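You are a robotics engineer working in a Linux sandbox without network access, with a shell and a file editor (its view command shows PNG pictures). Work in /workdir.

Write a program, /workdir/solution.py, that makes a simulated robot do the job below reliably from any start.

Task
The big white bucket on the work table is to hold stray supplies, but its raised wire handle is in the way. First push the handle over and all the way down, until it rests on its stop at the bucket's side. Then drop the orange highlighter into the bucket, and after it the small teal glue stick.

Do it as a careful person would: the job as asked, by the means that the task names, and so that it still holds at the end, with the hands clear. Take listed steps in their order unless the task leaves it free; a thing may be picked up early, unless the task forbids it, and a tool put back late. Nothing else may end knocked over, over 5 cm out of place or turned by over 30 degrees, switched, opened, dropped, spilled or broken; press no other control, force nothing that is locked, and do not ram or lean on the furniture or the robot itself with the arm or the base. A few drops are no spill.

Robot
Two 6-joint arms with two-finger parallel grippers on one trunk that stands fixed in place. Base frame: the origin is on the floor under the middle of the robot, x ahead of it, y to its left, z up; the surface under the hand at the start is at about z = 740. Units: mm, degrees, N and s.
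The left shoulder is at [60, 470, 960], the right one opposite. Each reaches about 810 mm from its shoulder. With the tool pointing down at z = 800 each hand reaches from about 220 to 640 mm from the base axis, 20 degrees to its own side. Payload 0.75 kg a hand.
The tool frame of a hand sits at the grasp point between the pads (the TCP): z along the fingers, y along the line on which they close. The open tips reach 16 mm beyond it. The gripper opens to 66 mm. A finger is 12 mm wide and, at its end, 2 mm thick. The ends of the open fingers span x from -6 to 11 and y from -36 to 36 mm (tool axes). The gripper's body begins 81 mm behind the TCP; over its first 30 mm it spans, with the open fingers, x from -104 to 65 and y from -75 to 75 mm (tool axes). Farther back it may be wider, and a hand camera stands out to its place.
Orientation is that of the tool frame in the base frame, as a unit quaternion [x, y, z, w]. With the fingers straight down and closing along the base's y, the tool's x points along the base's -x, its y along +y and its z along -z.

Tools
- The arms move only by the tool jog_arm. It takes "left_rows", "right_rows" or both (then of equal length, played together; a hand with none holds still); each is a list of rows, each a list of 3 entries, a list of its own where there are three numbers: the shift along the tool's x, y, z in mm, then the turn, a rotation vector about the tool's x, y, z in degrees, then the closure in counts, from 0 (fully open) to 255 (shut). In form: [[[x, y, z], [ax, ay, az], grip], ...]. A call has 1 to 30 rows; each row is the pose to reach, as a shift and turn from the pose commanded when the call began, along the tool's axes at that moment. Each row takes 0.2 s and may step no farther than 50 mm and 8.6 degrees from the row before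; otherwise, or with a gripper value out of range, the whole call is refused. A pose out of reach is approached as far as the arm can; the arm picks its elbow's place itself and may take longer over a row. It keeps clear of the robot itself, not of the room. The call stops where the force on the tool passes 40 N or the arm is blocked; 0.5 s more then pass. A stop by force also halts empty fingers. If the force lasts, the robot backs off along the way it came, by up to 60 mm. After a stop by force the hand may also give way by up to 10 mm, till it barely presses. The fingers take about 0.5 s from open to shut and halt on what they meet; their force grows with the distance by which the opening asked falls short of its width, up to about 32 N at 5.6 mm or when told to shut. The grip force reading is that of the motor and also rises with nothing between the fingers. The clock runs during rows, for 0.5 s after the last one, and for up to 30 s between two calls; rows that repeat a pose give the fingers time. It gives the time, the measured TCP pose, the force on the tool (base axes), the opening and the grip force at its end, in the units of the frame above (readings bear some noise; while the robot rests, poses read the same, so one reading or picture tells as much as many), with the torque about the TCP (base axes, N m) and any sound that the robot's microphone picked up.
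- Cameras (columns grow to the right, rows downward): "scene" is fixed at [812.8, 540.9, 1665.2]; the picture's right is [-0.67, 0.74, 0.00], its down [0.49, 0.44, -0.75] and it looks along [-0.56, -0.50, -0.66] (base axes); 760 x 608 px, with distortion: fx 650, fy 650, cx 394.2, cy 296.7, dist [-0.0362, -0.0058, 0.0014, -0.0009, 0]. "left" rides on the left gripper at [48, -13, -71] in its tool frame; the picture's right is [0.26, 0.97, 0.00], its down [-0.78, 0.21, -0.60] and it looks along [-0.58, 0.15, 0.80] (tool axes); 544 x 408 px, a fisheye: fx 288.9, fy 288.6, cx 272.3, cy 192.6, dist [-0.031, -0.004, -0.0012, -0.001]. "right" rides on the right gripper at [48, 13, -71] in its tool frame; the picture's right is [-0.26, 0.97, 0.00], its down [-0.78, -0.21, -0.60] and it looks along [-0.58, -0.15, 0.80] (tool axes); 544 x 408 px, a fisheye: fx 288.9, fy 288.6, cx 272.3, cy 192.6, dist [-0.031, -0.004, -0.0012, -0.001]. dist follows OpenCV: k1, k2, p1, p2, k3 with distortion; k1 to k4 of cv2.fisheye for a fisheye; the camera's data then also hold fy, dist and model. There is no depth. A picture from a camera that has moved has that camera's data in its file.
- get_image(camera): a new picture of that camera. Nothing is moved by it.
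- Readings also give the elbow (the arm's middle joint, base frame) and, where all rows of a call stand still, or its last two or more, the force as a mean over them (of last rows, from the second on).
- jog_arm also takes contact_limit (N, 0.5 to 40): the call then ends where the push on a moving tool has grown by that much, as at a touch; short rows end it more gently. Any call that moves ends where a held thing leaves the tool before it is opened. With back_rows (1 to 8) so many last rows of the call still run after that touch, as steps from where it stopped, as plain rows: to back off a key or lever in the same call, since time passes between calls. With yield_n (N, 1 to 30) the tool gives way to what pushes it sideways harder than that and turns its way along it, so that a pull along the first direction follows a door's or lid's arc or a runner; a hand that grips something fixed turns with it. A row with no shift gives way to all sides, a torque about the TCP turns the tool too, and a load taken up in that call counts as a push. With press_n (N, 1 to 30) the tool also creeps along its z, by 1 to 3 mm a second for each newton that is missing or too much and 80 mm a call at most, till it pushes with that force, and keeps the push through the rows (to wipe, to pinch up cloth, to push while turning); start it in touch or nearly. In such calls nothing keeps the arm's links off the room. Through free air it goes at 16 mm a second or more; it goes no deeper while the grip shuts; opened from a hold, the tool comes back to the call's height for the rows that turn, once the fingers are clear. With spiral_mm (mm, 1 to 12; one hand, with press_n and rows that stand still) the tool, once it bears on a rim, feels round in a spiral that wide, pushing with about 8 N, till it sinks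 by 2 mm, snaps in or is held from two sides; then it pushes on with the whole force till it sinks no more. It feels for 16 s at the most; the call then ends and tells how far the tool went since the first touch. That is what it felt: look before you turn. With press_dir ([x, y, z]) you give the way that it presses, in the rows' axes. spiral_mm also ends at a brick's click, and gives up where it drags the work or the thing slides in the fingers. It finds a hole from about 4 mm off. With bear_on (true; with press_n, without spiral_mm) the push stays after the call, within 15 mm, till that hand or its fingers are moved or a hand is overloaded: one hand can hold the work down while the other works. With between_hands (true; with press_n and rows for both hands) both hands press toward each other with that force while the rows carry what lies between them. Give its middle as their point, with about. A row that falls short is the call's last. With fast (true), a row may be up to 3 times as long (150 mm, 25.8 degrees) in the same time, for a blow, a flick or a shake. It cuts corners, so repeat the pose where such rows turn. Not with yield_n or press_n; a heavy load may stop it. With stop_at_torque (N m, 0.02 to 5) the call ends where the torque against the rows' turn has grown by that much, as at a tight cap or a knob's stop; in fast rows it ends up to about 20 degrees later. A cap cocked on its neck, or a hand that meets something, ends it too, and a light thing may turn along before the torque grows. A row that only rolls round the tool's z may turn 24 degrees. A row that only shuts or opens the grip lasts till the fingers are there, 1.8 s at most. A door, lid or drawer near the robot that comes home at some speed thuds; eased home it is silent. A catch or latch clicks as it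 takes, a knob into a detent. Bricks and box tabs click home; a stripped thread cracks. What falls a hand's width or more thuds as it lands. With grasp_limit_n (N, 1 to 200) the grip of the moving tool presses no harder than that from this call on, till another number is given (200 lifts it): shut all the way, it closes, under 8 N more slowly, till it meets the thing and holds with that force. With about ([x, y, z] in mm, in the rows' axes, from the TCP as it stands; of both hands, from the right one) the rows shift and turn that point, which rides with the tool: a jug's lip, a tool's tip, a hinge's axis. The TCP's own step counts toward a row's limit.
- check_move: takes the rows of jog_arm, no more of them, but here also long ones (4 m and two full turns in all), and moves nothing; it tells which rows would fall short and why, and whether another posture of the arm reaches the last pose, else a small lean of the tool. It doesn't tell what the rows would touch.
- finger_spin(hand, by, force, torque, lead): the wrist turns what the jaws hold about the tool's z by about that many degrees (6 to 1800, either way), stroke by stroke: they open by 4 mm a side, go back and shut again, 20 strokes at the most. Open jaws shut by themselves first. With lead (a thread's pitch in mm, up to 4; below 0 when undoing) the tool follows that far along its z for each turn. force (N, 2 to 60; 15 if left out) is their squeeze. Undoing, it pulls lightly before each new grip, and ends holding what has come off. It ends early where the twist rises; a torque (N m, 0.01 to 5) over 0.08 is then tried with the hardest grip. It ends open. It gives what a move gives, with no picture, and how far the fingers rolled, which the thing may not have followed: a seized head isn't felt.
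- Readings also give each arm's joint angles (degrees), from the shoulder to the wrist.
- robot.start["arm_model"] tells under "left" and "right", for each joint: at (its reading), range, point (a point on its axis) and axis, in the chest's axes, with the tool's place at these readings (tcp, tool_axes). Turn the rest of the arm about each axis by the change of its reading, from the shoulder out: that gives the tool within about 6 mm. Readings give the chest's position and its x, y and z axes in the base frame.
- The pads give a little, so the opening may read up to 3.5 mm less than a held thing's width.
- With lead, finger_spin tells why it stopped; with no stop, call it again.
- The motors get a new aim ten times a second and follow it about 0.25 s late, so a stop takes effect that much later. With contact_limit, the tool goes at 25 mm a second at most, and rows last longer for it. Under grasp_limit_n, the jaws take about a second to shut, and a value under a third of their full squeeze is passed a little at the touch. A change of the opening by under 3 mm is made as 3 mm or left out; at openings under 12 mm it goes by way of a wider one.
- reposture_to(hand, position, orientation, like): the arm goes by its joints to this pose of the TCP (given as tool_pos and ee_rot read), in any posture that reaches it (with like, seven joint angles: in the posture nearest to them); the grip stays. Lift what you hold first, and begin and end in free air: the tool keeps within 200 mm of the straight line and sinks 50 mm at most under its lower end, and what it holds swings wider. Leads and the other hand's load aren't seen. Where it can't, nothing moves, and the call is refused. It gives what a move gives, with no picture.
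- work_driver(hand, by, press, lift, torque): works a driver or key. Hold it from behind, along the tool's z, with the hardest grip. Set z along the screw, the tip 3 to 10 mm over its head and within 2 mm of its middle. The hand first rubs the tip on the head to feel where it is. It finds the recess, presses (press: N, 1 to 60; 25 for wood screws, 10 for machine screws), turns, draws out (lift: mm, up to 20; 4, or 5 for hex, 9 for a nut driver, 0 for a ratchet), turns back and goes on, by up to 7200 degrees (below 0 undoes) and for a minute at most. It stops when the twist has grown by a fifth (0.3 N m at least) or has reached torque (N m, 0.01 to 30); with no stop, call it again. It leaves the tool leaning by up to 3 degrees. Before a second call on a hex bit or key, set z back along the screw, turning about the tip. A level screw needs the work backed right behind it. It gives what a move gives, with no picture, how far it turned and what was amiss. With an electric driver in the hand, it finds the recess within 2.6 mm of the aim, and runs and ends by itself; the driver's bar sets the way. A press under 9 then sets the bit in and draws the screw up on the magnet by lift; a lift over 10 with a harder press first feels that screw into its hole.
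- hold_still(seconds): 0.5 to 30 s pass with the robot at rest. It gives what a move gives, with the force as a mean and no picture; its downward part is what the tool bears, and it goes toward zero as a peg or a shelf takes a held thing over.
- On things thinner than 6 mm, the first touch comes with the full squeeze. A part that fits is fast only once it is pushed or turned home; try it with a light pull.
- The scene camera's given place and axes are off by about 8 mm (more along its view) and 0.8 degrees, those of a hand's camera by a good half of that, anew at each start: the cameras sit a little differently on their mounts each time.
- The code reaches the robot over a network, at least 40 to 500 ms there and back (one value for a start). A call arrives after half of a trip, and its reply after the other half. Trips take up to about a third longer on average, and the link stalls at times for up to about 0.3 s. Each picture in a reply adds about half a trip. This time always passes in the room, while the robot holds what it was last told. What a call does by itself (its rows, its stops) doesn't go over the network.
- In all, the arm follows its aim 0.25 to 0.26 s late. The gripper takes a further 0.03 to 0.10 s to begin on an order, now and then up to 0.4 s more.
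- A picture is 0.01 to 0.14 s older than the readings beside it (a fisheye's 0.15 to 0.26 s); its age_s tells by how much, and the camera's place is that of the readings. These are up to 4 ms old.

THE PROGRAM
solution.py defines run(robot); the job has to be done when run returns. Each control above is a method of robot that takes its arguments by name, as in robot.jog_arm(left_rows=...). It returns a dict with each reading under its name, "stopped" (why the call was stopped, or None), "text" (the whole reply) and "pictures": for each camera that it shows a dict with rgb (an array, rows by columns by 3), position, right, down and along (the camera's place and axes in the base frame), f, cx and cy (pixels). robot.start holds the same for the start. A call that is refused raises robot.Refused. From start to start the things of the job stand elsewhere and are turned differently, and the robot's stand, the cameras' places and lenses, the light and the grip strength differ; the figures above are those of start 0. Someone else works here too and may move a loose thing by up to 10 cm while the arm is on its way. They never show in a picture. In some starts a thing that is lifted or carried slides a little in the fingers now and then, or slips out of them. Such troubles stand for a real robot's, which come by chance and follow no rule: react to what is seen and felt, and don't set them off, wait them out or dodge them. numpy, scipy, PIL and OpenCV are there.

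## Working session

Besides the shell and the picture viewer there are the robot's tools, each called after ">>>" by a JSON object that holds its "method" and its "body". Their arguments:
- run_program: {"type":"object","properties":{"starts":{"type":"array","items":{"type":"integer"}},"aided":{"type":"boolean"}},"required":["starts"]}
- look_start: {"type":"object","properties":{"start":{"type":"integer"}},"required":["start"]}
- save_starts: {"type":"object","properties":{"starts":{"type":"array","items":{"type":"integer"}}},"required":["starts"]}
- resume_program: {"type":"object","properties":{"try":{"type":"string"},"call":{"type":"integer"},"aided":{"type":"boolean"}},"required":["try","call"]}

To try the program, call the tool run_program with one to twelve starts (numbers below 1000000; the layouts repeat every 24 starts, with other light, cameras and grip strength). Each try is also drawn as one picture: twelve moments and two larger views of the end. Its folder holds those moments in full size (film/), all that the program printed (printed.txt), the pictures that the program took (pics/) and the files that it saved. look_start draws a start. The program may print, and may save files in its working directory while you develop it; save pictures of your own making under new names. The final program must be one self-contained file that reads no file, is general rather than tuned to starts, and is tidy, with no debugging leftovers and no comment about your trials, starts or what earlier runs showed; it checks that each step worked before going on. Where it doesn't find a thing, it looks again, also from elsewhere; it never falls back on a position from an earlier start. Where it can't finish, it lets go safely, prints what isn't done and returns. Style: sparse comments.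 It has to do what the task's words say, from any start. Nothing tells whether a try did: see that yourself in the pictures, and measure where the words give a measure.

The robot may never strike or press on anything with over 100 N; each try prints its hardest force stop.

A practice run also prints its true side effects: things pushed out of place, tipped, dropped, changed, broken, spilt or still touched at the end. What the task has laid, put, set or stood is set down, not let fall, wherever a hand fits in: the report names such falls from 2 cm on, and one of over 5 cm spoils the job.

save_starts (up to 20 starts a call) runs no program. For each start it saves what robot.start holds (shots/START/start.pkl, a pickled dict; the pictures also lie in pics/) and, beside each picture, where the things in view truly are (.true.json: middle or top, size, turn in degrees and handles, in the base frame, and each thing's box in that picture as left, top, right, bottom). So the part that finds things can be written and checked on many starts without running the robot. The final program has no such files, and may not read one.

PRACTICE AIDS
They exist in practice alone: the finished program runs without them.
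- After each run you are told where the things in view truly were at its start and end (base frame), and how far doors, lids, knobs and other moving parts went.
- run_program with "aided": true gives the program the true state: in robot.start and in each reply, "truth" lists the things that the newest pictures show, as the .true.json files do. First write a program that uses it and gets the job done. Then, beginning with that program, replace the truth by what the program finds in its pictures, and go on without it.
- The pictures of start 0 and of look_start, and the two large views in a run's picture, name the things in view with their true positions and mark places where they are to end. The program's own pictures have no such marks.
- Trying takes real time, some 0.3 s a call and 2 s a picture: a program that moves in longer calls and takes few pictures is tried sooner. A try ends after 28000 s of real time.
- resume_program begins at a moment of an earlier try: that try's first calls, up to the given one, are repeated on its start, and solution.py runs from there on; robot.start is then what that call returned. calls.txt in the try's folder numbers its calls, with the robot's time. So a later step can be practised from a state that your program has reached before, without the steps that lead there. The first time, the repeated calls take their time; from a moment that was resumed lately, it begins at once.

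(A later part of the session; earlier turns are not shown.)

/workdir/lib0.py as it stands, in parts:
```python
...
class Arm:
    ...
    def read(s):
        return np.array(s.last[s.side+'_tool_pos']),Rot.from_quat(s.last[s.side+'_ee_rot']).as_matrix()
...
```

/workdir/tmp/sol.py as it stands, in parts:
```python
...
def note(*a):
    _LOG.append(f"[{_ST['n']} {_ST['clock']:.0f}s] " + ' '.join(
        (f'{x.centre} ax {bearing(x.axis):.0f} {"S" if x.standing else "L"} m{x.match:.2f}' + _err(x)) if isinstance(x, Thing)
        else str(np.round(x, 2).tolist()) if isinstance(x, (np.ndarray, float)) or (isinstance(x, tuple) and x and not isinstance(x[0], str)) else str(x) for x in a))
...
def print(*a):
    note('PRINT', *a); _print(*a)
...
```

View /workdir/tmp/floor028.png

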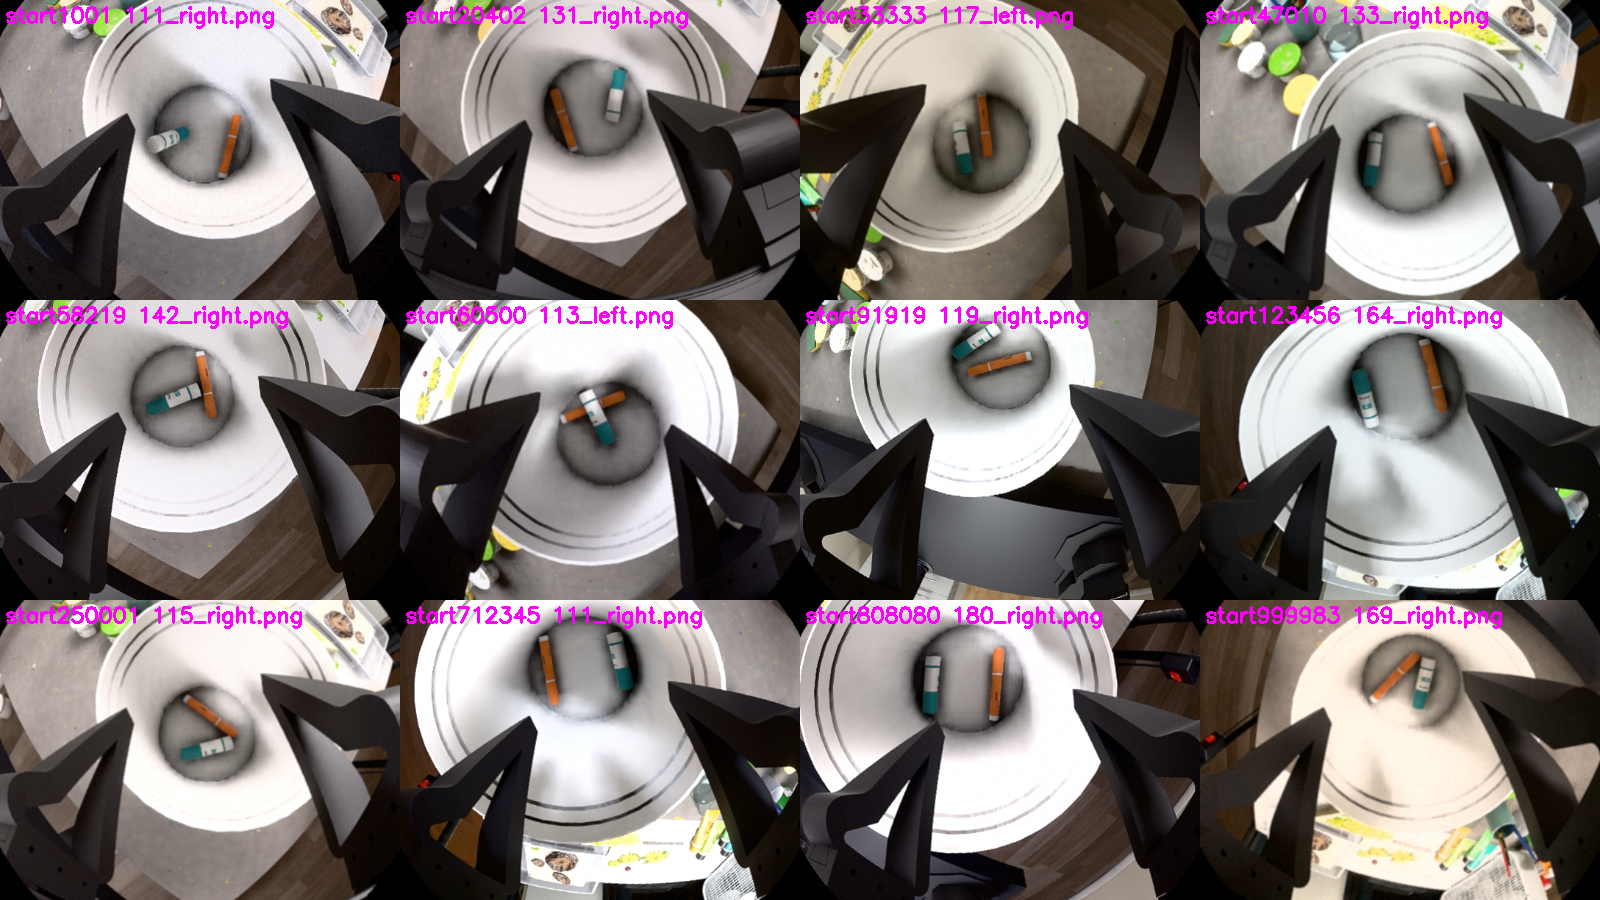

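View /workdir/tmp/m.png

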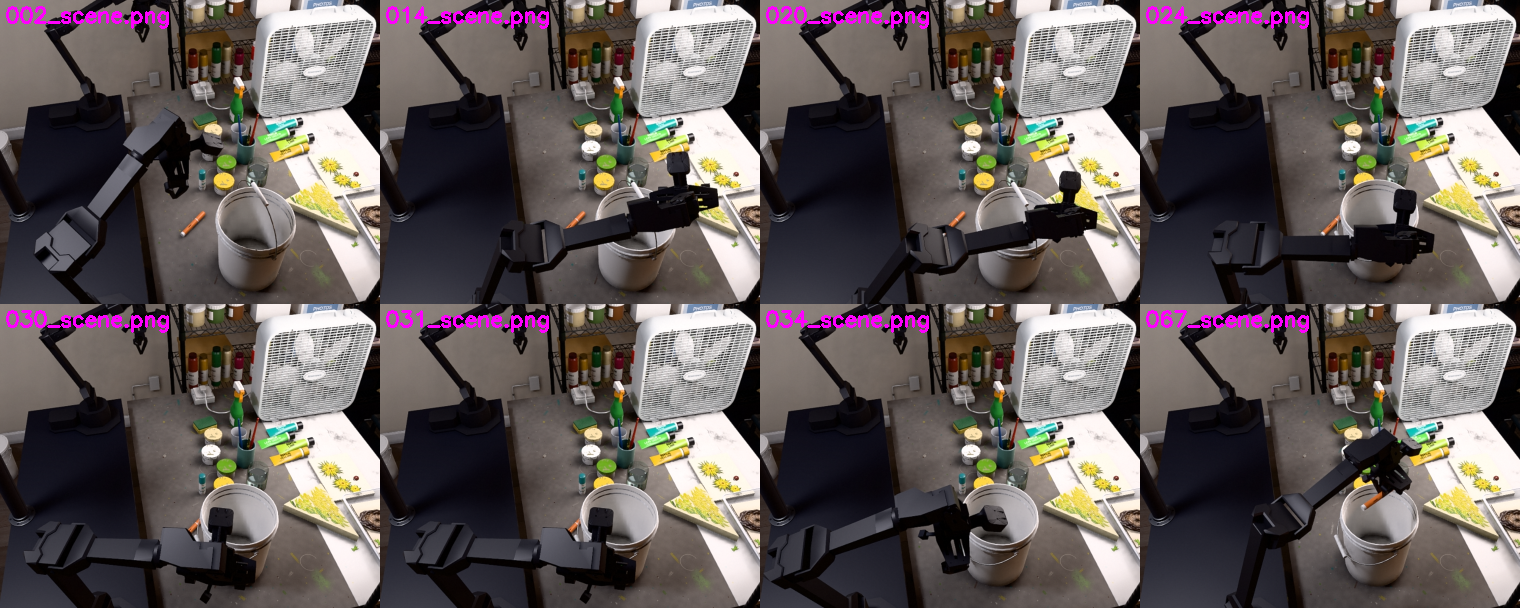

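```bash
cd /workdir && sha256sum solution.py && grep -c "note(\|truth\|pickle\|open(" solution.py; grep -n "^import\|^from" solution.py; grep -h "Looking again" runs/02[678]_*/printed.txt | sort | uniq -c; grep -L "^Done" runs/02[678]_*/printed.txt | wc -l
```

```text
896f9590989bfe8e32845162b01984e5755304a148fcb761403b0e98c2775fd5  solution.py
0
2:import copy
3:import itertools
4:from dataclasses import dataclass
5:from functools import lru_cache
7:import cv2
8:import numpy as np
9:from scipy.ndimage import map_coordinates, maximum_filter
10:from scipy.optimize import least_squares
11:from scipy.spatial.distance import cdist
12:from scipy.spatial.transform import Rotation
      2 Looking again: the bucket has moved
      3 Looking again: the orange highlighter is not where it was seen
      2 Looking again: the orange highlighter slipped out of the fingers
      1 Looking again: the right hand cannot get at the teal glue stick
      1 Looking again: the teal glue stick slipped out of the fingers
0
```

```bash
cd /workdir && sha256sum solution.py && wc -l solution.py && python3 -c "import ast;ast.parse(open('solution.py').read());print('parses')" && grep -nE "truth|open\(|imwrite|pickle|\.save\(" solution.py | head
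```

```text
896f9590989bfe8e32845162b01984e5755304a148fcb761403b0e98c2775fd5  solution.py
1403 solution.py
parses
```

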